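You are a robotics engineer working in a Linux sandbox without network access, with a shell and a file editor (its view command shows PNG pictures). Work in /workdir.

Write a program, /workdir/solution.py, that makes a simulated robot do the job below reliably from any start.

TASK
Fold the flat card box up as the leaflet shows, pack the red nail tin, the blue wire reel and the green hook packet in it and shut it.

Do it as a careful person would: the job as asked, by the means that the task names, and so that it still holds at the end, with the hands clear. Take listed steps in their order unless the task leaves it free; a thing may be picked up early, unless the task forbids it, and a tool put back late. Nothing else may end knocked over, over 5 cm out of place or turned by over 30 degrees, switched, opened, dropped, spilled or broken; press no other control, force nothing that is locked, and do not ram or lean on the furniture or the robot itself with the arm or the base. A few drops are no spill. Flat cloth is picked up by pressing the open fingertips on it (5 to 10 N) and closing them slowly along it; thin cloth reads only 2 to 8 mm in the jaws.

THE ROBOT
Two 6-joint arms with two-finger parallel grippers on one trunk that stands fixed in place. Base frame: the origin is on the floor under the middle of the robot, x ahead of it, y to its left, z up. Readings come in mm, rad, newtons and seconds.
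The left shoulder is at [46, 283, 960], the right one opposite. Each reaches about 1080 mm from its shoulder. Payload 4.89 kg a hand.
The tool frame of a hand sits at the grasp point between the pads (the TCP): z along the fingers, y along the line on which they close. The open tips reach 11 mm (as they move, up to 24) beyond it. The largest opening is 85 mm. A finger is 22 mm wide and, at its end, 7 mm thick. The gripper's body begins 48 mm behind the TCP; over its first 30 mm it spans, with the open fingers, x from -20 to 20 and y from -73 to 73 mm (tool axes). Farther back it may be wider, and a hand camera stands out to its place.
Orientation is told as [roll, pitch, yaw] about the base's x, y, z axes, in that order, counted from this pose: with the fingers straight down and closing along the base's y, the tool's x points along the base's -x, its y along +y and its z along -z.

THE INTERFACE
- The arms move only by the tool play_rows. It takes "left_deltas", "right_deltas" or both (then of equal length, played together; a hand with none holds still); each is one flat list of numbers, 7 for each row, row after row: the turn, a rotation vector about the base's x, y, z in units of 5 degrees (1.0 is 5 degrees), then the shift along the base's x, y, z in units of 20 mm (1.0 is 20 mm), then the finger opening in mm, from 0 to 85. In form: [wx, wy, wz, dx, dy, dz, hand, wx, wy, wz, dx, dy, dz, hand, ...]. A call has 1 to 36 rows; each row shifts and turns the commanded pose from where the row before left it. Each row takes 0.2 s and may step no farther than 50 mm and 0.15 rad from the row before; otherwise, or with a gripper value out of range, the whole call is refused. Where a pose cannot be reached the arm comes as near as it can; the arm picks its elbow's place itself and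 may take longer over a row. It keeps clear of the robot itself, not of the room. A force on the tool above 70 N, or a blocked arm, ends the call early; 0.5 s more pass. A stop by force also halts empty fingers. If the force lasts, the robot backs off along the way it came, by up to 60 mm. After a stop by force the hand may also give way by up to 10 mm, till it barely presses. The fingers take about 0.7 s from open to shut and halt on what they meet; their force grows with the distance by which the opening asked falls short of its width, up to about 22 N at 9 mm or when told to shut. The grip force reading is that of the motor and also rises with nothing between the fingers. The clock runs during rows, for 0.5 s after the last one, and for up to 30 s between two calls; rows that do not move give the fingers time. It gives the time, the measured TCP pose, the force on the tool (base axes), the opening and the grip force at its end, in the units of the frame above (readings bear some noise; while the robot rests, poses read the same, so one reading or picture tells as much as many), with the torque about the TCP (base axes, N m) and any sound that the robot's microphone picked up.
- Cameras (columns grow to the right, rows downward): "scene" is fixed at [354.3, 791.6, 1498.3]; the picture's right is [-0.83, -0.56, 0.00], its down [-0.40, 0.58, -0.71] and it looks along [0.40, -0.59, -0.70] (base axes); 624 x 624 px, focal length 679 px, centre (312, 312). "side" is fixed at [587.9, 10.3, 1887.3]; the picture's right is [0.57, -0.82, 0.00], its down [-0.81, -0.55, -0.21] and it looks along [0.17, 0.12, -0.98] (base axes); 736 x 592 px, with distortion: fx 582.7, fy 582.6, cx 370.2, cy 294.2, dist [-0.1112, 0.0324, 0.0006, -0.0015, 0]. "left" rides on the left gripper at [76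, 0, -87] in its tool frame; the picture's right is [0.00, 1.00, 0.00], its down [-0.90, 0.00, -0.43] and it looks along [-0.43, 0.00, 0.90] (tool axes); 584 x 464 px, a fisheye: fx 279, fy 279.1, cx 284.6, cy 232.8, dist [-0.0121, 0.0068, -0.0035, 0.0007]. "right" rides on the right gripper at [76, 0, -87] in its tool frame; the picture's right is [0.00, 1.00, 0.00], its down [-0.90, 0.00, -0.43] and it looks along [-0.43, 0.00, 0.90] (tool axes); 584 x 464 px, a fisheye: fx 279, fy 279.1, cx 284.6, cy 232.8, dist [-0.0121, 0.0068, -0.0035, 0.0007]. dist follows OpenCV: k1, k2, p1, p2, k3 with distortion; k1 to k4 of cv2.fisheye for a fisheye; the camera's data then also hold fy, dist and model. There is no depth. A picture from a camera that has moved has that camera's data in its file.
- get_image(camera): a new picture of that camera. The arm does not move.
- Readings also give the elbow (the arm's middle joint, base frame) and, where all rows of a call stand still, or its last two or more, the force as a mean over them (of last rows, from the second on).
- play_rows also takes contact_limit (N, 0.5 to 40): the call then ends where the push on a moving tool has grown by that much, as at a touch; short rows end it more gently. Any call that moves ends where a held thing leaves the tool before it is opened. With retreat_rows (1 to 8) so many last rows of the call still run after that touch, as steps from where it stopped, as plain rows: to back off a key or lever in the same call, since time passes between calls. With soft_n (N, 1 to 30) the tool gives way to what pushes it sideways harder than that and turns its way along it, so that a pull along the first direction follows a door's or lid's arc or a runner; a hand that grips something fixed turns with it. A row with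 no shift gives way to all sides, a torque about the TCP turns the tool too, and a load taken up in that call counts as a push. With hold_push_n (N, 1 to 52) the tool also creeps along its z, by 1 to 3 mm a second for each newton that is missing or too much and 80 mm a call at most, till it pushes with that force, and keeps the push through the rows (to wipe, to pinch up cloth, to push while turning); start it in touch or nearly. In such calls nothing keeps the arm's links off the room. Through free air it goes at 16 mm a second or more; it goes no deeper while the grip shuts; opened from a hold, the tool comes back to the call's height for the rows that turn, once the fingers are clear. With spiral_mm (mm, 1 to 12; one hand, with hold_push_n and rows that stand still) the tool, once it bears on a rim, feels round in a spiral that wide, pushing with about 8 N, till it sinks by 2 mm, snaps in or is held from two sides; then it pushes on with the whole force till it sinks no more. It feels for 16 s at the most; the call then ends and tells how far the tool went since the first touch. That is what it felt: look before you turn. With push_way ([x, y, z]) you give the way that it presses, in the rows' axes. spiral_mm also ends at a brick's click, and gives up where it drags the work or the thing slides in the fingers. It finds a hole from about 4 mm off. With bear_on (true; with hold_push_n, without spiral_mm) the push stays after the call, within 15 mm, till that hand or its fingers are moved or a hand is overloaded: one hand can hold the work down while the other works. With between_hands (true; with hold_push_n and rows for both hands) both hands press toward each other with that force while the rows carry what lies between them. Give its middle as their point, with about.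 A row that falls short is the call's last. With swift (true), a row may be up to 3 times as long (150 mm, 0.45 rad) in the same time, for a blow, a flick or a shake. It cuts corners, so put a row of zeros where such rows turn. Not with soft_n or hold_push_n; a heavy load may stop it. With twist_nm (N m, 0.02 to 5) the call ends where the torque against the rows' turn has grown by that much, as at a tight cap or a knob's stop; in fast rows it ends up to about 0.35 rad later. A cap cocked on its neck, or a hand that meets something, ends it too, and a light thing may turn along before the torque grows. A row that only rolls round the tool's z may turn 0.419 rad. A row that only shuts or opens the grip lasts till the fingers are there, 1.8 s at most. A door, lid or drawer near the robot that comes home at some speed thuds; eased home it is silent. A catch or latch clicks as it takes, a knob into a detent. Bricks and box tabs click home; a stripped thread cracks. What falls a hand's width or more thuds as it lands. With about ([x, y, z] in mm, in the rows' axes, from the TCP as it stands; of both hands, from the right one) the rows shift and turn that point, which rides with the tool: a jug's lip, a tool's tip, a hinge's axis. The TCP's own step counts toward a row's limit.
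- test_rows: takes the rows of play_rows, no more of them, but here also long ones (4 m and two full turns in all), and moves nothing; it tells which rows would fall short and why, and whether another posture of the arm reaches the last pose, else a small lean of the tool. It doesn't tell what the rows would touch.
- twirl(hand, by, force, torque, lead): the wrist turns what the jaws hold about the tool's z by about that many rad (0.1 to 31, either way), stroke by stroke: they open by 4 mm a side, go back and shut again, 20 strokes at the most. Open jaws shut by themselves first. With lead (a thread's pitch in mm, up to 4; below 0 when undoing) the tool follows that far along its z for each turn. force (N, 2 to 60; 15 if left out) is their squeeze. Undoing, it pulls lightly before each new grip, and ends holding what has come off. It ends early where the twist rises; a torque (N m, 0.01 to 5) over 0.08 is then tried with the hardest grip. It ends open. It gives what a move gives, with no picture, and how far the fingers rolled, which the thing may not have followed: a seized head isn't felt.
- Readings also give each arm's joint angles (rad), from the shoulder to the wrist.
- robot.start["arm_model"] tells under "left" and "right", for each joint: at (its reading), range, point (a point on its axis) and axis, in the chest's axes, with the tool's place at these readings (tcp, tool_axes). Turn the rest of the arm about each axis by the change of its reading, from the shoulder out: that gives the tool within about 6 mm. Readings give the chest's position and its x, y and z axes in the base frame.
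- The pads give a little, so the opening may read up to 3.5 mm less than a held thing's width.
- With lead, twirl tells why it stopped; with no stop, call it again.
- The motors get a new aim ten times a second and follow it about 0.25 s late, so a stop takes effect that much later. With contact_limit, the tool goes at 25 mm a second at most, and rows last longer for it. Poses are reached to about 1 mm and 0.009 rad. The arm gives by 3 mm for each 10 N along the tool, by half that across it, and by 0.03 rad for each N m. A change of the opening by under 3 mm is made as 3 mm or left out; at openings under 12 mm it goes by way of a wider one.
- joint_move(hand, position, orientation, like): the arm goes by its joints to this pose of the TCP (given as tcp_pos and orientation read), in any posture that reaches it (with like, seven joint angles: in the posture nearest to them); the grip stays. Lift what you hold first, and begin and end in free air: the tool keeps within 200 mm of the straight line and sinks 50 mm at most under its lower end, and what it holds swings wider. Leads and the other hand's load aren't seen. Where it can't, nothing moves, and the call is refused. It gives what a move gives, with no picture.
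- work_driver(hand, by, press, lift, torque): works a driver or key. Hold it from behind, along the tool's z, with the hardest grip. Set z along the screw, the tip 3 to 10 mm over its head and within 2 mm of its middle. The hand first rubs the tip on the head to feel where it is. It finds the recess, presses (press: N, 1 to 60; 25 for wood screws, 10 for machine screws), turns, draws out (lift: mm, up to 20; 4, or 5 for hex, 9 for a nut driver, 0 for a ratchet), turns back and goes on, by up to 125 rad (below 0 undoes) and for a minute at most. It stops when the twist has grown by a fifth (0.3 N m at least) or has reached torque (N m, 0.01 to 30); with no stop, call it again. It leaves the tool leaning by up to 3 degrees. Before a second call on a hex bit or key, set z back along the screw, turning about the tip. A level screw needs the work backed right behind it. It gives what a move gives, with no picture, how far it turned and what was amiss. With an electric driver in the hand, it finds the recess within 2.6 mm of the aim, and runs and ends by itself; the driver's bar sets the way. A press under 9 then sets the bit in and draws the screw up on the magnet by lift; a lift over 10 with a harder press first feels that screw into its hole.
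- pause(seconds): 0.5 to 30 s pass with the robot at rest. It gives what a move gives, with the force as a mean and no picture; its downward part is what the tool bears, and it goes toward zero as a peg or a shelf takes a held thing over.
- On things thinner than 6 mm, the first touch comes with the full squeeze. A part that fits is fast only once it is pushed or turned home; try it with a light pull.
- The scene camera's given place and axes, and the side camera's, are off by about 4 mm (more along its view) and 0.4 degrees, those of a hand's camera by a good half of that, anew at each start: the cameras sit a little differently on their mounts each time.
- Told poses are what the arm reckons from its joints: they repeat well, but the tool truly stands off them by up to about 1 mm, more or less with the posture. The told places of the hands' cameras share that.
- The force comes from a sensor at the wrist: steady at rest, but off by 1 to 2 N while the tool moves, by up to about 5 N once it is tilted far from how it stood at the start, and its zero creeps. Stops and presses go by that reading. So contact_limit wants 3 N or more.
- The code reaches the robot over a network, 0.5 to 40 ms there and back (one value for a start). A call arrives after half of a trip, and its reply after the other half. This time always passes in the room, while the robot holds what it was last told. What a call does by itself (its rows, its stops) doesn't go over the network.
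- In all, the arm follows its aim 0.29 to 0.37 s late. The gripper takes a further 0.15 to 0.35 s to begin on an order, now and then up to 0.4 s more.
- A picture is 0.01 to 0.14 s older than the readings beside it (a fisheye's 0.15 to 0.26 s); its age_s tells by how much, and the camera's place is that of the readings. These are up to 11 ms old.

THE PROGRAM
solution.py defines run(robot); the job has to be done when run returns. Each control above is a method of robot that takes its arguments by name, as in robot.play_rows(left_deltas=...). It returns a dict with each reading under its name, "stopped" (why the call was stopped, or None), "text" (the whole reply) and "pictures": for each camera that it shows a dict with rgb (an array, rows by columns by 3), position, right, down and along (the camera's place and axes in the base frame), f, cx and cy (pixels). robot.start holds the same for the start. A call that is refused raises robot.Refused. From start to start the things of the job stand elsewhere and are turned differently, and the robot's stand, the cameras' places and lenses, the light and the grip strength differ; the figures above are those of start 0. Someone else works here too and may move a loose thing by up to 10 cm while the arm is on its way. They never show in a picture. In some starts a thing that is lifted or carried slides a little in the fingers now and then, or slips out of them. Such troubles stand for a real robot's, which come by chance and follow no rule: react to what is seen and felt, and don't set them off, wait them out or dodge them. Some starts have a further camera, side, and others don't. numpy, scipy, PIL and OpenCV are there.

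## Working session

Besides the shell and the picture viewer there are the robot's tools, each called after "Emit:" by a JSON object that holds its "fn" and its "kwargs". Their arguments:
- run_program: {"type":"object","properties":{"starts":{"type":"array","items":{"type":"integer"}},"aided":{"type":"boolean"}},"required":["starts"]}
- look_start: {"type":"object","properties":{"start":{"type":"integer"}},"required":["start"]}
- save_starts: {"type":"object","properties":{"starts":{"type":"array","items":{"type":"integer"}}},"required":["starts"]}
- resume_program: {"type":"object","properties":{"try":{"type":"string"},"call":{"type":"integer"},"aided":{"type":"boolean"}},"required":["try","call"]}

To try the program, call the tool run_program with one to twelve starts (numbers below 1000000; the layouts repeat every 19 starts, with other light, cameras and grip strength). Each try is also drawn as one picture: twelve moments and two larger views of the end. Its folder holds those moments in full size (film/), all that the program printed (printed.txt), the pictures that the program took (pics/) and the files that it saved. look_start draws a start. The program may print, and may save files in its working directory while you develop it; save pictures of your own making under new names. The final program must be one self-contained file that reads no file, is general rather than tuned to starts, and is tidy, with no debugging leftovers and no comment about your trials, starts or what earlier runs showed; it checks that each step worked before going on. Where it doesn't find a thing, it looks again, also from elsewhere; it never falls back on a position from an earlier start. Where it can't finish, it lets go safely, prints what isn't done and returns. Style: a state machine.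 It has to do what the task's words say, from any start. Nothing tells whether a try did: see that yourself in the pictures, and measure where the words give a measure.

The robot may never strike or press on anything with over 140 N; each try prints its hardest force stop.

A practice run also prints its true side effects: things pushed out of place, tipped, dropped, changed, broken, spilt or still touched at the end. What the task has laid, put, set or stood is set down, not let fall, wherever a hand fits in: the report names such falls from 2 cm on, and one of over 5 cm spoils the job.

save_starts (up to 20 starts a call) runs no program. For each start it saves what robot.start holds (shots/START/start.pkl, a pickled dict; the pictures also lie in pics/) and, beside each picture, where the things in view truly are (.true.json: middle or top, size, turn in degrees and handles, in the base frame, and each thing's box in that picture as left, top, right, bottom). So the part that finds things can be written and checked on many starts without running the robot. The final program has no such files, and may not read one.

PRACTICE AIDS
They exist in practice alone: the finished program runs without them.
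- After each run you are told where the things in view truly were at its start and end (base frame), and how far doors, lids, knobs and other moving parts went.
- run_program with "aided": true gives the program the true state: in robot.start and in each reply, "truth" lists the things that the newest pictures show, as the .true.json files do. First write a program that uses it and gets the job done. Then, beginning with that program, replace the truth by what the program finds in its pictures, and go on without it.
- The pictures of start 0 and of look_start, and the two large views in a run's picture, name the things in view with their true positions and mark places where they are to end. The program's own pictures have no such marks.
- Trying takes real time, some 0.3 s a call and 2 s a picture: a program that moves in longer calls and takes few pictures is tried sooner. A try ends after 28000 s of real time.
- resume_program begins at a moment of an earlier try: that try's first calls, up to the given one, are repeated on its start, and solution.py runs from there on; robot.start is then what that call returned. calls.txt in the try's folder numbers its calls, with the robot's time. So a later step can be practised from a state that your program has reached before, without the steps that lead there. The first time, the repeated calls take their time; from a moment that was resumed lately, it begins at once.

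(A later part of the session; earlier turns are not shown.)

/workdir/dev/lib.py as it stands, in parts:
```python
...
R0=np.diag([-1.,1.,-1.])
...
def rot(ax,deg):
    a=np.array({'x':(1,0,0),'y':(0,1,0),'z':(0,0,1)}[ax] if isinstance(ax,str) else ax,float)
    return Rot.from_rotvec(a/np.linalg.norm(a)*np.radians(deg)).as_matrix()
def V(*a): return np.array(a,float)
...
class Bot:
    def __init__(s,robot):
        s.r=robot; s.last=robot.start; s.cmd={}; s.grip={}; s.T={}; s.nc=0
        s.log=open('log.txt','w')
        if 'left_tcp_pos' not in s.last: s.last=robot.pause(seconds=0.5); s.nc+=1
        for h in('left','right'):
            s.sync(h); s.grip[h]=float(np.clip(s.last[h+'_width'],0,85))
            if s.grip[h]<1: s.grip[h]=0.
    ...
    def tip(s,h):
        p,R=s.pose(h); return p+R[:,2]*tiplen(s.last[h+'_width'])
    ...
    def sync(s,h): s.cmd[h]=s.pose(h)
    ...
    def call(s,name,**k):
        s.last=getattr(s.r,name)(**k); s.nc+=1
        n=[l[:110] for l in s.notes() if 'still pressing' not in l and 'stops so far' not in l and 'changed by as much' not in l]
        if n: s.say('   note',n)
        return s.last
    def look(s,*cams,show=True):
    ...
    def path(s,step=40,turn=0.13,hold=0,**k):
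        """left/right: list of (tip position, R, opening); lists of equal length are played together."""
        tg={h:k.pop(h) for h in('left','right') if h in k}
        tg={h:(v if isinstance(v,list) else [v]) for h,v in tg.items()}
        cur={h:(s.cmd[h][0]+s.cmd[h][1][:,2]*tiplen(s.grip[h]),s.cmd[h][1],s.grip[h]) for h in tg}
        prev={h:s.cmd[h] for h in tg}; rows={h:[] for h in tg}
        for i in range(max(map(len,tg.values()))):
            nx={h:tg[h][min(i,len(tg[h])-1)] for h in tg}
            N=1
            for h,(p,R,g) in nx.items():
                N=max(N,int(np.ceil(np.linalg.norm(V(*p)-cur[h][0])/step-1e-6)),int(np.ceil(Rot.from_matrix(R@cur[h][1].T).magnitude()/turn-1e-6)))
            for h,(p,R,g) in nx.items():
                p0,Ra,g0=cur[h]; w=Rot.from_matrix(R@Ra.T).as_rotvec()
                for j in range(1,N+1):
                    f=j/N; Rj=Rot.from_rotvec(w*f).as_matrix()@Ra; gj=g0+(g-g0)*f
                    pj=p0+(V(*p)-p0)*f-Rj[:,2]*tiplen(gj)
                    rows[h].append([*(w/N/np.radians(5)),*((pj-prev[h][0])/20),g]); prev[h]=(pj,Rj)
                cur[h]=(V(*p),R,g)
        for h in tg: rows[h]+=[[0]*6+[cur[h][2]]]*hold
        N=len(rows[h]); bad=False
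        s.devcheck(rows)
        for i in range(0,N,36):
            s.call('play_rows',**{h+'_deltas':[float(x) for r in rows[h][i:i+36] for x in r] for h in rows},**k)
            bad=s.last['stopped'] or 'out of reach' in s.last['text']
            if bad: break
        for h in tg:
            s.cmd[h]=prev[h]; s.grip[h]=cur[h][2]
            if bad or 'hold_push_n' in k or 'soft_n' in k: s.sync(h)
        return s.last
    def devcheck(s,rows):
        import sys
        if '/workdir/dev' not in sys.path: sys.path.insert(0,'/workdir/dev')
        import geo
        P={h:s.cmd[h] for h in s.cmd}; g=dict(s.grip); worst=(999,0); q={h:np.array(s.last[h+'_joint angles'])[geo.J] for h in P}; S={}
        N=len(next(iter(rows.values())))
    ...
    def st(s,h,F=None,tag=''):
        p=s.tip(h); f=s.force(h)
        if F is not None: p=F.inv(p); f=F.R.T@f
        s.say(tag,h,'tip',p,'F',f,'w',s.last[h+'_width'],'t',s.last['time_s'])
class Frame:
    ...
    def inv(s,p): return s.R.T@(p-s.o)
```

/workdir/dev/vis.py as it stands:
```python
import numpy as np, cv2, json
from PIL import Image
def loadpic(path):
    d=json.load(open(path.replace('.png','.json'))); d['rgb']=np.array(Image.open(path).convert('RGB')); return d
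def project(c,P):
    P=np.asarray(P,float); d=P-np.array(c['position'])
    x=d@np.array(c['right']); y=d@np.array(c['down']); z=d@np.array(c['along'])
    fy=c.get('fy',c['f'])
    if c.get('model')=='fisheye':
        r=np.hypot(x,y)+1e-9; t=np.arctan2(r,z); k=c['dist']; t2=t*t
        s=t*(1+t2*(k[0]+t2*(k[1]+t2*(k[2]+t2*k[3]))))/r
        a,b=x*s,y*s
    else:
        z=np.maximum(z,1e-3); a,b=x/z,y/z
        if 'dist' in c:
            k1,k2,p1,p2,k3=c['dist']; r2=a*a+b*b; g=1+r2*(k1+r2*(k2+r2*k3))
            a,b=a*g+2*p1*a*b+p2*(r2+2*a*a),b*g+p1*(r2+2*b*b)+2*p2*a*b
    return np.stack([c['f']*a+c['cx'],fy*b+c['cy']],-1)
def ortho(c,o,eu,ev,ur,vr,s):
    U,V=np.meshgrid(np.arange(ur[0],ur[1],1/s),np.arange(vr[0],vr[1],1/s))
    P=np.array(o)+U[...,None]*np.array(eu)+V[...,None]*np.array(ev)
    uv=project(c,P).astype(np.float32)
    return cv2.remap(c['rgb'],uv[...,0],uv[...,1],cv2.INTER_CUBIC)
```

View /tmp/a.png

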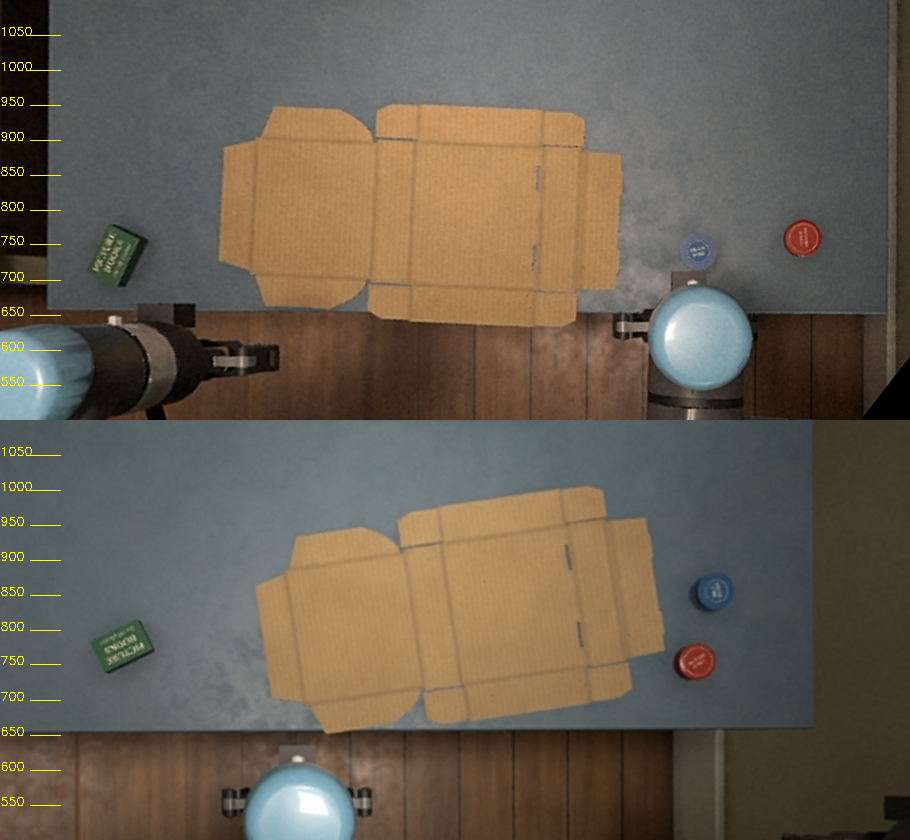

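```bash
cd /workdir; cat > dev/steps.py <<'E'
UP=V(0,0,1)
def aim(fwd=0,side=0,spin=0): return rot('x',side)@rot('y',-fwd)@rot('z',spin)@R0
def cs(d): return np.cos(np.radians(d)),np.sin(np.radians(d))
class Job(Bot):
    hand={'F':'right','B':'left'}
    def locate(s,cam='side'):
        s.look(cam); t=s.T.get('flat card box')
        c=V(*t['centre'][:2]); yaw=t['yaw']
        for n in('back wall','front wall'):
            if n in s.T:
                a=s.T[n]['axis']; d=V(*s.T[n]['pivot'][:2])-c
                if n=='front wall': d=-d
                y2=np.degrees(np.arctan2(-d[0],d[1]))
                yaw=(yaw+y2)/2 if abs(y2-yaw)<1.5 else yaw; break
        s.F=Frame(*c,yaw)
    def W(s,p,R,g): return (s.F(*p),s.F.R@R,g)
    def go(s,**k):
        for r in 'FB':
            if r in k:
                v=k.pop(r); k[s.hand[r]]=[s.W(*w) for w in (v if isinstance(v,list) else [v])]
        if 'way' in k: k['push_way']=[float(x) for x in s.F.R@V(*k.pop('way'))]
        return s.path(**k)
    def at(s,r): return s.F.inv(s.tip(s.hand[r]))
    def ori(s,r): return s.F.R.T@s.cmd[s.hand[r]][1]
    def rep(s,r,tag=''): s.st(s.hand[r],s.F,tag)
    def wait(s,t): s.call('pause',seconds=t)
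    def over(s,**k):
        H=k.pop('H',110); w={}
        for r,(p,R,g) in k.items():
            a=s.at(r); g0=s.grip[s.hand[r]]
            w[r]=[((a[0],a[1],max(a[2],H)),s.ori(r),g0),((p[0],p[1],max(p[2],H)),R,g),(p,R,g)]
        return s.go(**w,step=35)
    def rise(s,*rs,H=110):
        s.go(**{r:((*s.at(r)[:2],max(H,s.at(r)[2])),s.ori(r),s.grip[s.hand[r]]) for r in rs},step=25)
    def unpress(s,r):
        s.go(**{r:(s.at(r)+UP*32,s.ori(r),0)},step=12); s.sync(s.hand[r])
    def home(s,*rs):
        for r in rs:
            s.over(**{r:((-30,-210,130),aim(0,10),0) if r=='F' else ((-30,250,130),aim(0,-10),0)})
    def press(s,r,force):
        R=s.ori(r); a=s.at(r)
        s.go(**{r:((a[0],a[1],-6),R,0)},contact_limit=4,step=3)
        s.go(**{r:(s.at(r),R,0)},hold=5,hold_push_n=force,way=(0,0,-1),bear_on=True)
    def drag(s,x,y):
        for _ in range(3):
            s.locate(); o,yaw=s.F.o,s.F.yaw
            if np.hypot(x-o[0],y-o[1])<6 and abs(yaw)<2: return
            pF,pB=(0,-110),(0,230); RF,RB=aim(10,10),aim(10,-10)
            s.over(F=((*pF,16),RF,0),B=((*pB,16),RB,0),H=40)
            for r,p,R in(('F',pF,RF),('B',pB,RB)): s.go(**{r:((*p,-5),R,0)},contact_limit=4,step=3)
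            zF,zB=s.at('F')[2]-5,s.at('B')[2]-5
            s.go(F=((*pF,zF),RF,0),B=((*pB,zB),RB,0),step=3)
            s.F=Frame(x+.25*(x-o[0]),y+.25*(y-o[1]),-.25*yaw)
            s.go(F=((*pF,zF),RF,0),B=((*pB,zB),RB,0),step=8); s.rep('F');s.rep('B')
            s.rise('F','B',H=40)
    def lift_edge(s,r,hinge,n,L,R,half,push=15):
        h=V(*hinge,0); n=V(*n,0); start=h-n*(L+half+5)
        s.go(**{r:(start-6*UP,R,0)},contact_limit=3,step=2)
        z=s.at(r)[2]+0.3; s.rep(r,'table')
        s.go(**{r:(start+n*12+z*UP,R,0)},contact_limit=4,step=1); s.rep(r,'edge')
        p=s.at(r); p[2]=z
        arc=lambda a: n*L*(1-cs(a)[0])+UP*L*cs(a)[1]
        s.go(**{r:[(p,R,0)]*4+[(p+arc(a),R,0) for a in range(3,28,3)]},hold_push_n=push,way=n); s.rep(r,'arc1')
        p=s.at(r)-arc(27)
        s.go(**{r:[(p+arc(a),R,0) for a in range(30,58,3)]},hold_push_n=push-2,way=n*.77-UP*.64); s.rep(r,'arc2')
        a=s.at(r); b=h-n*(L+half+6)
        s.go(**{r:[(a+UP*3-n*4,R,0),(b+UP*a[2],R,0),(b+UP*6,R,0)]},step=10)
    def sweep(s,r,hinge,n,R,corner,pts,tag='swept',**k):
        h=V(*hinge,1.5); n=V(*n,0)
        w=[(h+rad*(-n*cs(a)[0]+UP*cs(a)[1])+1.5*(-n*cs(a)[1]-UP*cs(a)[0])-corner,R,0) for a,rad in pts]
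        s.go(**{r:w},step=7,hold=2,**k)
        if tag: s.rep(r,tag)
    def set_side(s,sw,top=154,t=15):
        sw([(a,41) for a in list(range(100,top,9))+[top]]); s.look('side'); s.wait(t)
        sw([(a,41) for a in range(top-10,59,-8)],tag=None)
    def far_side(s):
        s.locate(); R=aim(0,10); v=-40
        s.over(B=((-20,v,18),aim(0,-35),0)); s.over(F=((171,v,8),R,0)); s.press('B',40)
        s.lift_edge('F',(101.5,v),(-1,0),53.2,R,11); s.locate()
        sw=lambda pts,**k: s.sweep('F',(101.5,v),(-1,0),R,V(-11,0,0),pts,**k)
        sw([(10,53),(30,47),(50,43),(70,41),(80,41),(90,41)],tag=None); s.set_side(sw)
        s.rise('F'); s.unpress('B'); s.look('side')
    def near_side(s):
        R=aim(35,10); c=-11*R[:,0]; v=-40
        s.over(B=((10,40,18),aim(0,-35),0)); s.over(F=((-185,v,-25),R,0)); s.press('B',25); s.locate()
        sw=lambda pts,**k: s.sweep('F',(-101.5,v),(1,0),R,c,pts,**k)
        sw([(-20,60),(-18,45)]+[(a,41) for a in range(0,91,10)],tag=None); s.set_side(sw)
        s.rise('F'); s.unpress('B'); s.look('side')
    def ear(s,r,su,sv,t=0):
        R=aim(0,0,90) if r=='F' else aim(12 if su>0 else 0,0,-90); w=40
        P=lambda a,b,w=w,z=20: ((su*(101.5-(a-w/2)),sv*(88.2+b),z),R,w)
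        s.over(**{r:P(-45,35)},H=80)
        s.go(**{r:[P(10,36),P(22,25),P(25,12),P(25,-8),P(22,-20,28),P(18,-25,24)]},step=7)
        s.go(**{r:P(10.5,-25,12)},hold=4); s.rep(r,'pinch')
        if t: s.wait(t)
        if DEV: s.look('side')
        s.go(**{r:P(22,-25,26)},hold=2)
        s.go(**{r:P(22,-25,26,70)},step=8)
        if DEV: s.look('side')
    def ears(s):
        s.over(B=((0,55,18),aim(0,-35),0)); s.press('B',20); s.locate()
        s.ear('F',-1,-1); s.ear('F',1,-1); s.home('F'); s.unpress('B'); s.home('B')
        s.over(F=((0,-55,18),aim(0,35),0)); s.press('F',20); s.locate()
        s.ear('B',1,1); s.ear('B',-1,1); s.home('B'); s.unpress('F'); s.home('F'); s.look('side','scene')
DEV=True
E
cat > dev/e3.py <<'E'
def run(robot):
    s=Job(robot); s.drag(725,20); s.far_side(); s.near_side(); s.ears()
E
cat > B <<'E'
#!/bin/bash
cd /workdir; cat dev/lib.py dev/steps.py dev/e3.py > solution.py; python3 -m py_compile solution.py
E
chmod +x B; ./B
```

```text
(no output)
```

Emit:
{"fn": "run_program", "kwargs": {"starts": [5], "aided": true}}

```text
start 5: the program ran to its end; ended at 190 s after 84 calls; force stops 0; side effects: none; picture: runs/012_start5/film.png
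truly, at the start (base frame, mm): flat card box middle [793.0, -33.0, 741.0], turned -2.0 degrees; red nail tin middle [762.0, -495.0, 751.0], turned -174.0 degrees; flat card box inside top [793.0, -31.0, 743.0], turned -2.0 degrees; blue wire reel middle [742.0, -347.0, 751.0], turned -79.0 degrees; green hook packet middle [732.0, 471.0, 751.0], turned -25.0 degrees; flat card box left front ear middle [660.0, -145.0, 741.0], turned to -0.0 degrees (shut 90.0, open 0.0); flat card box inner wall middle [786.0, -210.0, 741.0], turned to -0.0 degrees (shut 90.0, open 0.0); flat card box left lid wing middle [685.0, 207.0, 741.0], turned to 0.0 degrees (shut 90.0, open 0.0); flat card box left back ear middle [670.0, 90.0, 741.0], turned to 0.0 degrees (shut 90.0, open 0.0); flat card box wall top middle [787.0, -181.0, 741.0], turned to -0.0 degrees (shut 90.0, open 0.0); flat card box front wall middle [788.0, -151.0, 741.0], turned to -0.0 degrees (shut 90.0, open 0.0); flat card box lid middle [802.0, 198.0, 741.0], turned to 0.0 degrees (shut 90.0, open 0.0); flat card box left side middle [665.0, -28.0, 741.0], turned to -0.0 degrees (shut 90.0, open 0.0); flat card box back wall middle [798.0, 85.0, 741.0], turned to -0.0 degrees (shut 90.0, open 0.0); flat card box lid flap middle [807.0, 307.0, 741.0], turned to 0.0 degrees (shut 90.0, open 0.0); flat card box right front ear middle [916.0, -155.0, 741.0], turned to -0.0 degrees (shut 90.0, open 0.0)
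truly, at the end (base frame, mm): flat card box middle [752.0, 7.0, 742.0], turned -8.0 degrees; red nail tin middle [762.0, -495.0, 751.0], turned -174.0 degrees; flat card box inside top [753.0, 8.0, 743.0], turned -8.0 degrees; blue wire reel middle [742.0, -347.0, 751.0], turned -79.0 degrees; green hook packet middle [732.0, 471.0, 751.0], turned -25.0 degrees; flat card box left front ear middle [638.0, -96.0, 768.0], turned to 6.7 degrees (shut 90.0, open 0.0); flat card box inner wall middle [728.0, -169.0, 743.0], turned to 1.2 degrees (shut 90.0, open 0.0); flat card box wall top middle [732.0, -140.0, 742.0], turned to 0.3 degrees (shut 90.0, open 0.0); flat card box left lid wing middle [668.0, 255.0, 742.0], turned to 0.1 degrees (shut 90.0, open 0.0); flat card box front wall middle [736.0, -110.0, 742.0], turned to 0.5 degrees (shut 90.0, open 0.0); flat card box lid middle [784.0, 236.0, 741.0], turned to 0.0 degrees (shut 90.0, open 0.0); flat card box lid flap middle [799.0, 343.0, 742.0], turned to 0.1 degrees (shut 90.0, open 0.0); flat card box right front ear middle [815.0, -94.0, 772.0], turned to 83.6 degrees (shut 90.0, open 0.0); flat card box left back ear middle [674.0, 135.0, 768.0], turned to 14.5 degrees (shut 90.0, open 0.0); flat card box back wall middle [769.0, 124.0, 741.0], turned to -0.0 degrees (shut 90.0, open 0.0); flat card box left side middle [650.0, 21.0, 768.0], turned to 87.0 degrees (shut 90.0, open 0.0)
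truly, parts that move: flat card box left front ear turns from 90 (shut) to 0 (open) degrees: -0 at the start, -26.2 to 10.5 on the way, 6.7 at the end; flat card box inner wall turns from 90 (shut) to 0 (open) degrees: -0 at the start, -0 to 2 on the way, 1.2 at the end; flat card box left lid wing turns from 90 (shut) to 0 (open) degrees: 0 at the start, 0 to 0.1 on the way, 0.1 at the end; flat card box left back ear turns from 90 (shut) to 0 (open) degrees: 0 at the start, -26.1 to 32.7 on the way, 14.5 at the end; flat card box wall top turns from 90 (shut) to 0 (open) degrees: -0 at the start, -0 to 2.3 on the way, 0.3 at the end; flat card box front wall turns from 90 (shut) to 0 (open) degrees: -0 at the start, -5.6 to 0.8 on the way, 0.5 at the end; flat card box lid turns from 90 (shut) to 0 (open) degrees: 0 at the start, -0.2 to 0 on the way, 0 at the end; flat card box left side turns from 90 (shut) to 0 (open) degrees: -0 at the start, -0 to 145.6 on the way, 87 at the end
```

```bash
cd /workdir; ./L
```

```text
/workdir/runs/012_start5
[1]    T ([793.0, -33.0, 741.0], -2.0, 0) 
[6]  right tip [   1.6 -111.6    4.7] F [ 2.3 -4.2  8.6] w 0.0 t 11.6
[6]  left tip [  2.5 229.    4. ] F [ 4.3 -3.6  9.6] w 0.0 t 11.6
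[8]    T ([729.0, 19.0, 742.0], -1.0, 0) 
[9]    T ([729.0, 19.0, 742.0], -1.0, 0) 
[14] table right tip [170.6 -39.7   0.6] F [-0.2 -0.5  0.7] w 0.0 t 25.5
[15] edge right tip [166.2 -39.8   0.7] F [-0.2 -0.9 -0.3] w 0.0 t 27.6
[16] arc1 right tip [159.4 -40.3  25.9] F [ 9.9  0.6 -0.5] w 0.0 t 30.9
[17] arc2 right tip [137.9 -40.1  47.5] F [7.1 0.2 5.5] w 0.0 t 33.5
[19]    T ([729.0, 19.0, 741.0], -1.0, 0) RS=28.4
[21] swept right tip [ 80.2 -40.4  24.1] F [18.2  0.3 11.1] w 0.0 t 43.0
[22]    T ([729.0, 19.0, 741.0], -1.0, 0) RBE=-27.6 RFE=-27.6 RS=147.1
[27]    T ([729.0, 19.0, 741.0], -1.0, 0) RBE=-32.5 RFE=-32.6 RS=92.5
[32]    T ([730.0, 19.0, 741.0], -1.0, 0) RBE=-32.5 RFE=-32.6 RS=92.5
[34] swept right tip [-79.3 -38.6  17.5] F [-13.7  -1.8  12.1] w 0.0 t 85.7
[35]    T ([731.0, 19.0, 741.0], -1.0, 0) LBE=-21.0 LFE=-21.1 LS=144.5 RBE=-32.5 RFE=-32.6 RS=92.5
[40]    T ([732.0, 19.0, 741.0], -1.0, 0) LBE=-12.1 LFE=-12.2 LS=86.8 RBE=-32.5 RFE=-32.5 RS=92.5
[44]    T ([732.0, 19.0, 741.0], -1.0, 0) LBE=-12.1 LFE=-12.2 LS=86.8 RBE=-32.5 RFE=-32.5 RS=92.5
[47] pinch right tip [-99.8 -67.6  15.5] F [ -5.  -16.8   3.6] w 14.4 t 125.3
[48]    T ([738.0, 41.0, 743.0], -4.0, 1) FW=-3.5 IW=1.5 LBE=-12.1 LFE=9.7 LS=115.4 RBE=-32.5 RFE=-32.5 RS=92.1 WT=2.1
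[51]    T ([739.0, 40.0, 741.0], -4.0, 0) IW=1.3 LBE=-12.1 LFE=7.0 LS=86.9 RBE=-32.5 RFE=-32.5 RS=92.1
[54] pinch right tip [ 96.8 -63.2  14.8] F [ 4.6 -2.2 -0.7] w 12.7 t 137.8
[55]    T ([738.0, 39.0, 741.0], -4.0, 0) IW=1.3 LBE=-12.1 LFE=7.0 LS=86.9 RBE=-32.5 RFE=159.6 RS=95.0
[58]    T ([737.0, 38.0, 741.0], -5.0, 0) IW=1.3 LBE=-12.1 LFE=7.1 LS=86.8 RBE=-32.5 RFE=84.2 RS=90.6
[65]    T ([737.0, 39.0, 741.0], -5.0, 0) IW=1.3 LBE=-12.1 LFE=7.1 LS=86.8 RFE=83.9 RS=90.6
[68]    note ['stopped in row 5 (left hand): the held thing left the tool; the commanded pose is now the measured one']
[68] pinch left tip [97.3 64.  21.1] F [2.6 2.3 0.9] w 13.1 t 166.3
[69]    T ([735.0, 39.0, 741.0], -3.0, 0) IW=1.2 LFE=7.1 LS=86.8 RBE=172.0 RFE=83.9 RS=92.0
[72]    T ([735.0, 39.0, 741.0], -3.0, 0) IW=1.2 LFE=7.1 LS=86.8 RBE=92.6 RFE=83.9 RS=82.5
[75] pinch left tip [-96.7  68.   18.5] F [-2.1 12.5 -1.7] w 12.3 t 178.8
[76]    T ([751.0, 7.0, 742.0], -7.0, 0) BW=-1.0 IW=1.2 LBE=15.0 LFE=6.8 LS=97.1 RBE=92.0 RFE=83.6 RS=82.5
[79]    T ([753.0, 6.0, 741.0], -8.0, 0) IW=1.2 LBE=14.5 LFE=6.7 LS=87.0 RBE=91.9 RFE=83.6 RS=82.5
[84]    T ([752.0, 7.0, 742.0], -8.0, 0) IW=1.2 LBE=14.5 LFE=6.7 LS=87.0 RFE=83.6
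```

```bash
cd /workdir; ls runs/012_start5/pics | grep png | tr '\n' ' '; python3 - <<'E'
from PIL import Image
import glob
fs=sorted(glob.glob('runs/012_start5/pics/*side.png'))
sel=[fs[i] for i in (8,9,10,16)]
ims=[Image.open(f) for f in sel]
import sys; sys.path.insert(0,'dev')
from vis import *
out=[]
for f in sel:
    c=loadpic(f); out.append(ortho(c,(730,20,760),(0,-1,0),(-1,0,0),(-220,230),(-200,200),1.2))
Image.fromarray(np.vstack([np.hstack(out[:2]),np.hstack(out[2:])])).save('/tmp/a.png')
E
```

```text
000_left.png 000_right.png 000_scene.png 000_side.png 001_side.png 010_side.png 011_side.png 025_side.png 029_side.png 036_side.png 042_side.png 046_side.png 053_side.png 058_side.png 063_side.png 066_side.png 071_side.png 075_side.png 083_side.png 088_side.png 092_side.png 097_side.png 100_side.png 105_side.png 106_scene.png 
```

View /tmp/a.png

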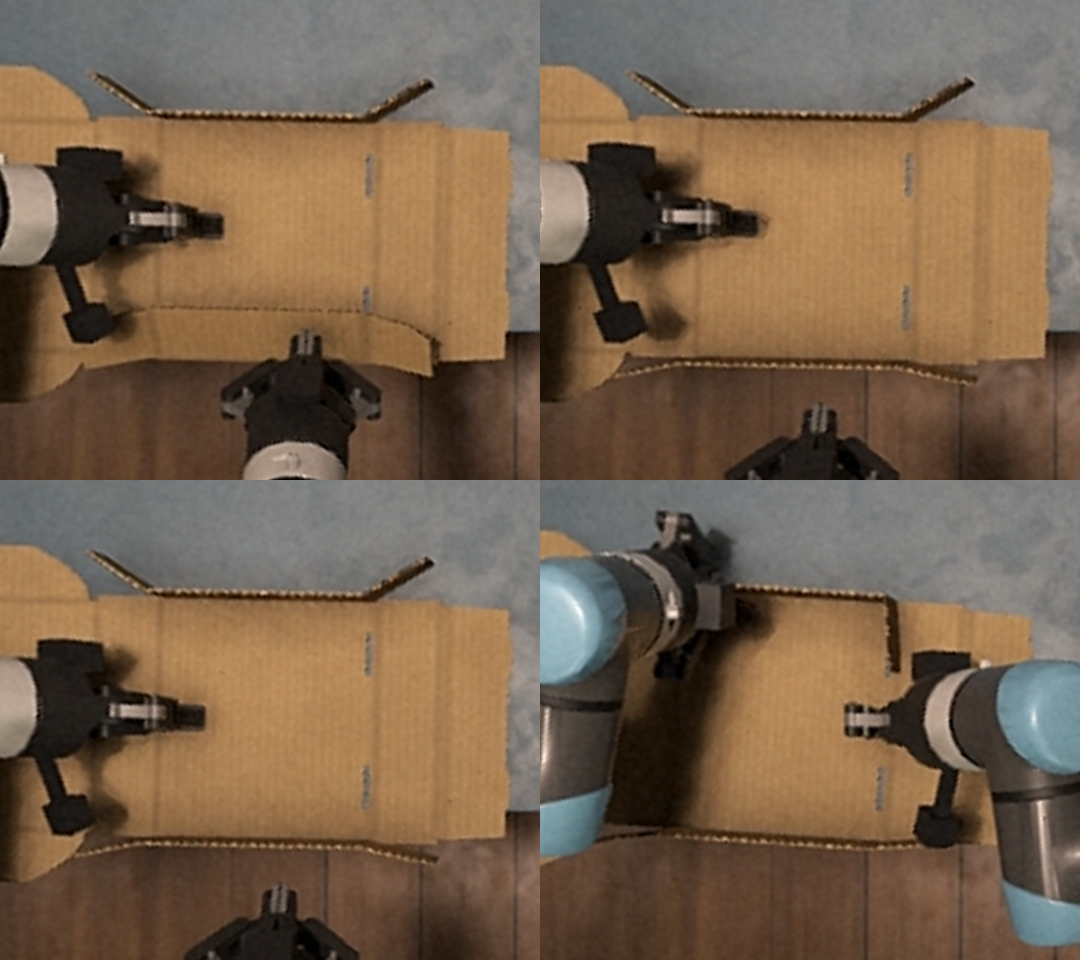

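```bash
cd /workdir; python3 - <<'E'
import re
s=open('dev/steps.py').read()
a=s.index('    def ear('); b=s.index('    def ears(')
s=s[:a]+'''    def ear(s,r,su,sv,t=0):
        R=aim(0,0,90) if r=='F' else aim(0,-5,-90); w=38
        P=lambda a,b,w=w,z=7.5: ((su*(101.5-(a-w/2)),sv*(88.2+b),z),R,w)
        s.over(**{r:P(-42,35)},H=80)
        s.go(**{r:[P(-15,38),P(10,36),P(22,25),P(25,12),P(25,-8),P(22,-20,28),P(18,-25,24)]},step=7)
        s.go(**{r:P(10.5,-25,12)},hold=4); s.rep(r,'pinch')
        if t: s.wait(t)
        if DEV: s.look('side')
        s.go(**{r:[P(20,-25,23),P(27,-18,30),P(27,-11,30)]},step=4,hold=2)
        s.go(**{r:P(27,-11,30,70)},step=10)
        if DEV: s.look('side')
'''+s[b:]
open('dev/steps.py','w').write(s)
s=open('dev/lib.py').read()
s=s.replace("prev={h:s.cmd[h] for h in tg}; rows={h:[] for h in tg}","prev={h:s.cmd[h] for h in tg}; rows={h:[] for h in tg}; leg=[]")
s=s.replace("            for h,(p,R,g) in nx.items():\n                p0,Ra","            leg+=[i]*N\n            for h,(p,R,g) in nx.items():\n                p0,Ra")
s=s.replace("""            if bad or 'hold_push_n' in k or 'soft_n' in k: s.sync(h)
""","""            if bad or 'hold_push_n' in k or 'soft_n' in k: s.sync(h)
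        if bad and 'held thing left' in str(bad) and not s.carry:
            import re
            j=leg[min(i+int(re.search(r'row (\\d+)',s.last['text']).group(1))-1,len(leg)-1)]
            for h in tg: s.grip[h]=float(np.clip(s.last[h+'_width'],0,85)) if s.grip[h] else 0
            return s.path(step,turn,hold,**{h:v[min(j,len(v)-1):] for h,v in tg.items()},**k)
""")
s=s.replace("s.T={}; s.nc=0","s.T={}; s.nc=0; s.carry=False")
open('dev/lib.py','w').write(s)
E
cat > dev/e3.py <<'E'
def run(robot):
    s=Job(robot); s.locate()
    s.ear('F',-1,-1); s.ear('F',1,-1); s.home('F'); s.unpress('B'); s.home('B')
    s.over(F=((0,-55,18),aim(0,35),0)); s.press('F',20); s.locate()
    s.ear('B',1,1); s.ear('B',-1,1); s.home('B'); s.unpress('F'); s.home('F'); s.look('side','scene')
E
./B; sed -n 40,48p runs/012_start5/calls.txt | cut -c1-150
```

```text
40 108.4 s get_image
41 110.5 s play_rows
42 112.5 s play_rows
43 114.4 s play_rows
44 114.4 s get_image
45 118.5 s play_rows
46 123.0 s play_rows
47 125.3 s play_rows
48 125.3 s get_image
```

Emit:
{"fn": "resume_program", "kwargs": {"try": "012_start5", "call": 43, "aided": true}}

```text
start 5: the program ran to its end; ended at 193 s after 41 calls; force stops 0; side effects: none; picture: runs/013_start5/film.png
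truly, at the start (base frame, mm): flat card box middle [793.0, -33.0, 741.0], turned -2.0 degrees; red nail tin middle [762.0, -495.0, 751.0], turned -174.0 degrees; flat card box inside top [793.0, -31.0, 743.0], turned -2.0 degrees; blue wire reel middle [742.0, -347.0, 751.0], turned -79.0 degrees; green hook packet middle [732.0, 471.0, 751.0], turned -25.0 degrees; flat card box left front ear middle [660.0, -145.0, 741.0], turned to -0.0 degrees (shut 90.0, open 0.0); flat card box inner wall middle [786.0, -210.0, 741.0], turned to -0.0 degrees (shut 90.0, open 0.0); flat card box left lid wing middle [685.0, 207.0, 741.0], turned to 0.0 degrees (shut 90.0, open 0.0); flat card box left back ear middle [670.0, 90.0, 741.0], turned to 0.0 degrees (shut 90.0, open 0.0); flat card box wall top middle [787.0, -181.0, 741.0], turned to -0.0 degrees (shut 90.0, open 0.0); flat card box front wall middle [788.0, -151.0, 741.0], turned to -0.0 degrees (shut 90.0, open 0.0); flat card box lid middle [802.0, 198.0, 741.0], turned to 0.0 degrees (shut 90.0, open 0.0); flat card box left side middle [665.0, -28.0, 741.0], turned to -0.0 degrees (shut 90.0, open 0.0); flat card box back wall middle [798.0, 85.0, 741.0], turned to -0.0 degrees (shut 90.0, open 0.0); flat card box lid flap middle [807.0, 307.0, 741.0], turned to 0.0 degrees (shut 90.0, open 0.0); flat card box right front ear middle [916.0, -155.0, 741.0], turned to -0.0 degrees (shut 90.0, open 0.0)
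truly, at the end (base frame, mm): flat card box middle [739.0, 19.0, 741.0], turned -2.0 degrees; red nail tin middle [762.0, -495.0, 751.0], turned -174.0 degrees; flat card box inside top [739.0, 21.0, 743.0], turned -2.0 degrees; blue wire reel middle [742.0, -347.0, 751.0], turned -79.0 degrees; green hook packet middle [732.0, 471.0, 751.0], turned -25.0 degrees; flat card box inner wall middle [732.0, -158.0, 743.0], turned to 1.1 degrees (shut 90.0, open 0.0); flat card box lid middle [748.0, 250.0, 741.0], turned to -0.0 degrees (shut 90.0, open 0.0); flat card box wall top middle [733.0, -129.0, 742.0], turned to 0.6 degrees (shut 90.0, open 0.0); flat card box left lid wing middle [630.0, 258.0, 742.0], turned to 0.1 degrees (shut 90.0, open 0.0); flat card box left front ear middle [630.0, -94.0, 768.0], turned to -1.7 degrees (shut 90.0, open 0.0); flat card box lid flap middle [752.0, 358.0, 742.0], turned to 0.1 degrees (shut 90.0, open 0.0); flat card box front wall middle [734.0, -99.0, 742.0], turned to 0.7 degrees (shut 90.0, open 0.0); flat card box left back ear middle [639.0, 140.0, 768.0], turned to -1.6 degrees (shut 90.0, open 0.0); flat card box right front ear middle [839.0, -102.0, 768.0], turned to -9.8 degrees (shut 90.0, open 0.0); flat card box back wall middle [743.0, 137.0, 741.0], turned to -0.0 degrees (shut 90.0, open 0.0); flat card box right lid wing middle [865.0, 249.0, 742.0], turned to 0.2 degrees (shut 90.0, open 0.0)
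truly, parts that move: flat card box left front ear turns from 90 (shut) to 0 (open) degrees: -0 at the start, -26.2 to 0.1 on the way, -1.7 at the end; flat card box inner wall turns from 90 (shut) to 0 (open) degrees: -0 at the start, -0 to 1.3 on the way, 1.1 at the end; flat card box left lid wing turns from 90 (shut) to 0 (open) degrees: 0 at the start, 0 to 0.1 on the way, 0.1 at the end; flat card box left back ear turns from 90 (shut) to 0 (open) degrees: 0 at the start, -26.1 to 0 on the way, -1.6 at the end; flat card box wall top turns from 90 (shut) to 0 (open) degrees: -0 at the start, -0 to 0.6 on the way, 0.6 at the end; flat card box front wall turns from 90 (shut) to 0 (open) degrees: -0 at the start, -0 to 1 on the way, 0.7 at the end; flat card box lid turns from 90 (shut) to 0 (open) degrees: 0 at the start, -0.2 to 0 on the way, -0 at the end; flat card box left side turns from 90 (shut) to 0 (open) degrees: -0 at the start, -0 to 145.6 on the way, 86.9 at the end
```

```bash
cd /workdir; ./L
```

```text
/workdir/runs/013_start5
[1]    T ([732.0, 19.0, 741.0], -1.0, 0) LBE=-12.1 LFE=-12.2 LS=86.8 RBE=-32.5 RFE=-32.5 RS=92.5
[4] pinch right tip [-97.8 -62.4   8.4] F [-2.3 -1.3  3.2] w 12.7 t 124.9
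[5]    T ([735.0, 20.0, 741.0], 0.0, 0) IW=1.3 LBE=-12.1 LFE=-1.5 LS=126.7 RBE=-32.5 RS=92.4
[8]    T ([737.0, 21.0, 741.0], 1.0, 0) IW=1.1 LBE=-12.1 LFE=-1.7 LS=86.9 RBE=-32.5 RS=92.4
[11] pinch right tip [ 98.  -62.7   8.1] F [ 3.  -0.7  2.9] w 14.4 t 138.4
[12]    T ([735.0, 21.0, 741.0], 0.0, 0) IW=1.3 LBE=-12.1 LFE=-1.7 LS=86.8 RBE=-32.4 RFE=-11.3 RS=138.2
[15]    T ([734.0, 21.0, 741.0], 0.0, 0) IW=1.2 LBE=-12.1 LFE=-1.7 LS=86.8 RBE=-32.4 RFE=-9.2 RS=92.6
[22]    T ([734.0, 21.0, 741.0], 0.0, 0) IW=1.2 LFE=-1.6 LS=86.8 RFE=-9.2 RS=92.6
[25] pinch left tip [97.5 62.6  9.3] F [2.5 0.4 1.2] w 13.1 t 167.9
[26]    T ([734.0, 20.0, 741.0], 0.0, 0) FW=1.0 IW=1.1 LFE=-1.6 LS=86.7 RBE=-3.8 RFE=-9.2 RS=129.5
[29]    T ([732.0, 21.0, 741.0], 1.0, 0) IW=1.1 LFE=-1.6 LS=86.7 RBE=-8.7 RFE=-9.8 RS=92.7
[32] pinch left tip [-97.  62.   9.] F [-2.   0.3  3.4] w 12.3 t 181.4
[33]    T ([736.0, 19.0, 741.0], 0.0, 0) FW=1.0 IW=1.1 LFE=-1.6 LS=130.2 RFE=-9.8 RS=92.6
[36]    T ([739.0, 19.0, 741.0], -2.0, 0) IW=1.1 LBE=-1.6 LFE=-1.7 LS=86.9 RFE=-9.8 RS=92.6
[41]    T ([739.0, 19.0, 741.0], -2.0, 0) IW=1.1 LBE=-1.6 LFE=-1.7 RFE=-9.8
```

```bash
cd /workdir; python3 - <<'E'
import re
s=open('dev/steps.py').read()
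a=s.index('    def ear('); b=s.index('    def ears(')
s=s[:a]+'''    def ear(s,r,su,sv,t=5,top=157):
        def P(a,w,z=36,out=0):
            c,n=cs(a); return ((su*(102.5+out-41*n),sv*(88.2+41*c),z),aim(0,0,su*sv*(a-90)),w)
        s.over(**{r:P(0,56,out=12)},H=85)
        s.go(**{r:[P(0,14),P(0,0)]},hold=4,step=4); s.rep(r,'grip')
        if DEV: s.look('side')
        s.go(**{r:[P(a,0) for a in np.linspace(0,top,24)]},hold=1); s.rep(r,'turned')
        if t: s.wait(t)
        if DEV: s.look('side')
        s.go(**{r:[P(a,0) for a in np.linspace(top,90,11)]+[P(90,20)]},hold=3)
        s.go(**{r:P(90,20,75)},step=13)
        if DEV: s.look('side')
'''+s[b:]
open('dev/steps.py','w').write(s)
E
./B
```

```text
(no output)
```

Emit:
{"fn": "resume_program", "kwargs": {"try": "012_start5", "call": 43, "aided": true}}

```text
start 5: the program ran to its end; ended at 228 s after 49 calls; force stops 0; side effects: none; picture: runs/014_start5/film.png
truly, at the start (base frame, mm): flat card box middle [793.0, -33.0, 741.0], turned -2.0 degrees; red nail tin middle [762.0, -495.0, 751.0], turned -174.0 degrees; flat card box inside top [793.0, -31.0, 743.0], turned -2.0 degrees; blue wire reel middle [742.0, -347.0, 751.0], turned -79.0 degrees; green hook packet middle [732.0, 471.0, 751.0], turned -25.0 degrees; flat card box left front ear middle [660.0, -145.0, 741.0], turned to -0.0 degrees (shut 90.0, open 0.0); flat card box inner wall middle [786.0, -210.0, 741.0], turned to -0.0 degrees (shut 90.0, open 0.0); flat card box left lid wing middle [685.0, 207.0, 741.0], turned to 0.0 degrees (shut 90.0, open 0.0); flat card box left back ear middle [670.0, 90.0, 741.0], turned to 0.0 degrees (shut 90.0, open 0.0); flat card box wall top middle [787.0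, -181.0, 741.0], turned to -0.0 degrees (shut 90.0, open 0.0); flat card box front wall middle [788.0, -151.0, 741.0], turned to -0.0 degrees (shut 90.0, open 0.0); flat card box lid middle [802.0, 198.0, 741.0], turned to 0.0 degrees (shut 90.0, open 0.0); flat card box left side middle [665.0, -28.0, 741.0], turned to -0.0 degrees (shut 90.0, open 0.0); flat card box back wall middle [798.0, 85.0, 741.0], turned to -0.0 degrees (shut 90.0, open 0.0); flat card box lid flap middle [807.0, 307.0, 741.0], turned to 0.0 degrees (shut 90.0, open 0.0); flat card box right front ear middle [916.0, -155.0, 741.0], turned to -0.0 degrees (shut 90.0, open 0.0)
truly, at the end (base frame, mm): flat card box middle [733.0, 20.0, 741.0], turned -1.0 degrees; red nail tin middle [762.0, -495.0, 751.0], turned -174.0 degrees; flat card box inside top [733.0, 22.0, 743.0], turned -1.0 degrees; blue wire reel middle [742.0, -347.0, 751.0], turned -79.0 degrees; green hook packet middle [732.0, 471.0, 751.0], turned -25.0 degrees; flat card box lid middle [737.0, 251.0, 741.0], turned to 0.0 degrees (shut 90.0, open 0.0); flat card box inner wall middle [730.0, -157.0, 742.0], turned to -0.0 degrees (shut 90.0, open 0.0); flat card box wall top middle [731.0, -128.0, 742.0], turned to 0.1 degrees (shut 90.0, open 0.0); flat card box left lid wing middle [620.0, 257.0, 742.0], turned to 0.1 degrees (shut 90.0, open 0.0); flat card box lid flap middle [739.0, 360.0, 742.0], turned to 0.1 degrees (shut 90.0, open 0.0); flat card box left front ear middle [659.0, -66.0, 769.0], turned to 90.6 degrees (shut 90.0, open 0.0); flat card box front wall middle [731.0, -98.0, 742.0], turned to 0.0 degrees (shut 90.0, open 0.0); flat card box right front ear middle [804.0, -69.0, 768.0], turned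 to 90.7 degrees (shut 90.0, open 0.0); flat card box back wall middle [735.0, 138.0, 741.0], turned to -0.0 degrees (shut 90.0, open 0.0); flat card box left back ear middle [661.0, 109.0, 769.0], turned to 90.9 degrees (shut 90.0, open 0.0); flat card box right lid wing middle [855.0, 253.0, 742.0], turned to 0.2 degrees (shut 90.0, open 0.0)
truly, parts that move: flat card box left front ear turns from 90 (shut) to 0 (open) degrees: -0 at the start, -12.2 to 155.4 on the way, 90.6 at the end; flat card box inner wall turns from 90 (shut) to 0 (open) degrees: -0 at the start, -0 to -0 on the way, -0 at the end; flat card box left lid wing turns from 90 (shut) to 0 (open) degrees: 0 at the start, 0 to 0.1 on the way, 0.1 at the end; flat card box left back ear turns from 90 (shut) to 0 (open) degrees: 0 at the start, -12.1 to 155.6 on the way, 90.9 at the end; flat card box wall top turns from 90 (shut) to 0 (open) degrees: -0 at the start, -0 to 0.1 on the way, 0.1 at the end; flat card box front wall turns from 90 (shut) to 0 (open) degrees: -0 at the start, -0 to -0 on the way, 0 at the end; flat card box lid turns from 90 (shut) to 0 (open) degrees: 0 at the start, -0.1 to 0 on the way, 0 at the end; flat card box left side turns from 90 (shut) to 0 (open) degrees: -0 at the start, -0 to 88.8 on the way, 87.4 at the end
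```

```bash
cd /workdir; ./L
```

```text
/workdir/runs/014_start5
[1]    T ([732.0, 19.0, 741.0], -1.0, 0) LBE=-12.1 LFE=-12.2 LS=86.8 RBE=-32.5 RFE=-32.5 RS=92.5
[3] grip right tip [-101.7 -128.8   35.6] F [ 2.6 -0.1 -1. ] w 3.2 t 121.2
[4]    T ([732.0, 19.0, 741.0], -1.0, 0) LBE=-12.1 LS=88.6 RBE=-32.5 RS=92.5
[5] turned right tip [-84.3 -51.4  35.9] F [ 4.9 -1.7  0.4] w 3.2 t 127.0
[7]    T ([732.0, 19.0, 741.0], -1.0, 0) LBE=-12.1 LFE=155.4 LS=88.5 RBE=-32.5 RS=92.4
[10]    T ([732.0, 19.0, 741.0], -1.0, 0) LBE=-12.1 LFE=90.7 LS=87.1 RBE=-32.5 RFE=-32.5 RS=92.4
[12] grip right tip [ 102.  -128.1   36.4] F [ 1.3 -0.5  0.6] w 2.9 t 145.1
[13]    T ([733.0, 19.0, 741.0], -1.0, 0) LBE=-12.1 LFE=90.7 LS=87.1 RBE=-32.5 RS=90.4
[14] turned right tip [ 85.4 -51.1  36.2] F [-2.2 -9.7  2.1] w 3.2 t 150.8
[16]    T ([733.0, 20.0, 741.0], -1.0, 0) LBE=-12.1 LFE=90.6 LS=87.1 RBE=-32.5 RFE=154.7 RS=89.6
[19]    T ([733.0, 20.0, 741.0], -1.0, 0) LBE=-12.1 LFE=90.6 LS=87.1 RBE=-32.5 RFE=90.8 RS=90.4
[26]    T ([733.0, 20.0, 741.0], -1.0, 0) LFE=90.6 LS=87.1 RFE=90.8 RS=90.4
[28] grip left tip [101.9 130.   36.5] F [-1.7 -0.  -0.6] w 3.2 t 182.0
[29]    T ([733.0, 20.0, 741.0], -1.0, 0) LFE=90.6 LS=87.1 RFE=90.8 RS=88.7
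[30] turned left tip [84.9 51.3 36.3] F [-5.6  0.5  1.4] w 3.2 t 187.7
[32]    T ([734.0, 21.0, 741.0], -1.0, 0) LBE=-12.1 LFE=90.6 LS=87.1 RBE=155.4 RFE=90.8 RS=89.2
[35]    T ([734.0, 21.0, 741.0], -1.0, 0) LFE=90.6 LS=87.1 RBE=91.2 RFE=90.7 RS=89.8
[37] grip left tip [-102.   129.6   36.3] F [0.6 0.  1.5] w 3.2 t 205.4
[38]    T ([734.0, 21.0, 741.0], -1.0, 0) LFE=90.6 LS=88.6 RFE=90.7 RS=89.8
[39] turned left tip [-84.9  51.8  36.9] F [3.9 2.6 1.8] w 3.2 t 211.2
[41]    T ([734.0, 20.0, 741.0], -1.0, 0) LBE=155.6 LFE=90.6 LS=88.6 RBE=91.2 RFE=90.7 RS=89.8
[44]    T ([734.0, 20.0, 741.0], -1.0, 0) LBE=90.9 LFE=90.6 LS=87.4 RBE=91.2 RFE=90.7 RS=89.8
[49]    T ([733.0, 20.0, 741.0], -1.0, 0) LBE=90.9 LFE=90.6 RFE=90.7
```

```bash
cd /workdir
python3 - <<'E'
s=open('dev/steps.py').read()
s=s.replace("DEV=True","""    def raise_pose(s,a,u,tilt=45):
        c,n=cs(a); R=aim(0,tilt)
        return (V(u,-91.5-98*c-1.5*n,1.5+98*n-1.5*c)-7*R[:,1],R,0)
    def roll_pose(s,phi):
        c,n=cs(phi); ch,nh=cs(phi/2)
        P=V(0,-91.5+6.6*nh,54.8+6.6*ch)+39*V(0,n,c)+1.5*V(0,-c,n)
        if phi<=64:
            R=aim(0,45); w=np.interp(phi,[0,20],[30,63]); c2=P-7*R[:,1]*np.interp(phi,[35,55],[1,0])
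            return (c2-w/2*R[:,1],R,w)
        c1=V(0,-93.7,min(np.interp(phi,[64,120],[32,28]),P[2])); d=P-c1
        return ((P+c1)/2,aim(0,np.degrees(np.arctan2(d[2],d[1]))),np.linalg.norm(d))
    def front(s,u=-93):
        s.over(B=((0,55,18),aim(0,-35),0)); s.press('B',25); s.locate()
        R=aim(0,45)
        s.over(F=((u,-235,-14),R,0))
        s.go(F=[s.raise_pose(a,u) for a in range(-6,56,6)]+[s.raise_pose(a,np.interp(a,[55,80],[u,0])) for a in range(60,91,5)],step=10,hold=1); s.rep('F','up'); s.look('side')
        for a,b in((0,60),(66,102),(108,138),(144,162),(168,180)):
            s.go(F=[s.roll_pose(p) for p in range(a,b+1,6)],step=5,hold=3); s.rep('F',f'roll {b}'); s.look('side')
        s.go(F=((0,-88.2,17),aim(),0),hold=6); s.rep('F','pinch'); s.look('side')
        s.go(F=((0,-88.2,17),aim(),30),hold=3); s.rise('F'); s.look('side','scene')
DEV=True""")
open('dev/steps.py','w').write(s)
E
cat > dev/e3.py <<'E'
def run(robot):
    s=Job(robot); s.locate(); s.front()
E
./B; tail -3 runs/014_start5/calls.txt
```

```text
90 228.2 s play_rows
91 228.2 s get_image
92 228.2 s get_image
```

Emit:
{"fn": "resume_program", "kwargs": {"try": "014_start5", "call": 90, "aided": true}}

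```text
start 5: the program ran to its end; ended at 270 s after 26 calls; force stops 0; side effects: kit box is still touched; picture: runs/015_start5/film.png
truly, at the start (base frame, mm): flat card box middle [793.0, -33.0, 741.0], turned -2.0 degrees; red nail tin middle [762.0, -495.0, 751.0], turned -174.0 degrees; flat card box inside top [793.0, -31.0, 743.0], turned -2.0 degrees; blue wire reel middle [742.0, -347.0, 751.0], turned -79.0 degrees; green hook packet middle [732.0, 471.0, 751.0], turned -25.0 degrees; flat card box left front ear middle [660.0, -145.0, 741.0], turned to -0.0 degrees (shut 90.0, open 0.0); flat card box inner wall middle [786.0, -210.0, 741.0], turned to -0.0 degrees (shut 90.0, open 0.0); flat card box left lid wing middle [685.0, 207.0, 741.0], turned to 0.0 degrees (shut 90.0, open 0.0); flat card box left back ear middle [670.0, 90.0, 741.0], turned to 0.0 degrees (shut 90.0, open 0.0); flat card box wall top middle [787.0, -181.0, 741.0], turned to -0.0 degrees (shut 90.0, open 0.0); flat card box front wall middle [788.0, -151.0, 741.0], turned to -0.0 degrees (shut 90.0, open 0.0); flat card box lid middle [802.0, 198.0, 741.0], turned to 0.0 degrees (shut 90.0, open 0.0); flat card box left side middle [665.0, -28.0, 741.0], turned to -0.0 degrees (shut 90.0, open 0.0); flat card box back wall middle [798.0, 85.0, 741.0], turned to -0.0 degrees (shut 90.0, open 0.0); flat card box lid flap middle [807.0, 307.0, 741.0], turned to 0.0 degrees (shut 90.0, open 0.0); flat card box right front ear middle [916.0, -155.0, 741.0], turned to -0.0 degrees (shut 90.0, open 0.0)
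truly, at the end (base frame, mm): flat card box middle [737.0, 21.0, 741.0], turned 0.0 degrees; red nail tin middle [762.0, -495.0, 751.0], turned -174.0 degrees; flat card box inside top [737.0, 23.0, 743.0], turned 0.0 degrees; blue wire reel middle [742.0, -347.0, 751.0], turned -79.0 degrees; green hook packet middle [732.0, 471.0, 751.0], turned -25.0 degrees; flat card box back wall middle [738.0, 140.0, 742.0], turned to 0.3 degrees (shut 90.0, open 0.0); flat card box inner wall middle [737.0, -78.0, 801.0], turned to 45.8 degrees (shut 90.0, open 0.0); flat card box right back ear middle [810.0, 108.0, 768.0], turned to 91.1 degrees (shut 90.0, open 0.0); flat card box left back ear middle [665.0, 110.0, 769.0], turned to 90.9 degrees (shut 90.0, open 0.0); flat card box wall top middle [736.0, -103.0, 786.0], turned to 55.8 degrees (shut 90.0, open 0.0); flat card box front wall middle [736.0, -87.0, 762.0], turned to 51.1 degrees (shut 90.0, open 0.0); flat card box right side middle [839.0, 20.0, 768.0], turned to 90.1 degrees (shut 90.0, open 0.0); flat card box left front ear middle [663.0, -67.0, 769.0], turned to 88.7 degrees (shut 90.0, open 0.0); flat card box left side middle [635.0, 22.0, 768.0], turned to 87.4 degrees (shut 90.0, open 0.0); flat card box right front ear middle [809.0, -68.0, 768.0], turned to 89.2 degrees (shut 90.0, open 0.0); flat card box lid middle [739.0, 253.0, 742.0], turned to -0.4 degrees (shut 90.0, open 0.0)
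truly, parts that move: flat card box left front ear turns from 90 (shut) to 0 (open) degrees: -0 at the start, -12.2 to 155.4 on the way, 88.7 at the end; flat card box inner wall turns from 90 (shut) to 0 (open) degrees: -0 at the start, -0 to 82.8 on the way, 45.8 at the end; flat card box left lid wing turns from 90 (shut) to 0 (open) degrees: 0 at the start, 0 to 0.1 on the way, 0.1 at the end; flat card box left back ear turns from 90 (shut) to 0 (open) degrees: 0 at the start, -12.1 to 155.6 on the way, 90.9 at the end; flat card box wall top turns from 90 (shut) to 0 (open) degrees: -0 at the start, -0 to 97.3 on the way, 55.8 at the end; flat card box front wall turns from 90 (shut) to 0 (open) degrees: -0 at the start, -0 to 90.5 on the way, 51.1 at the end; flat card box lid turns from 90 (shut) to 0 (open) degrees: 0 at the start, -0.4 to 0 on the way, -0.4 at the end; flat card box left side turns from 90 (shut) to 0 (open) degrees: -0 at the start, -0 to 90 on the way, 87.4 at the end
```

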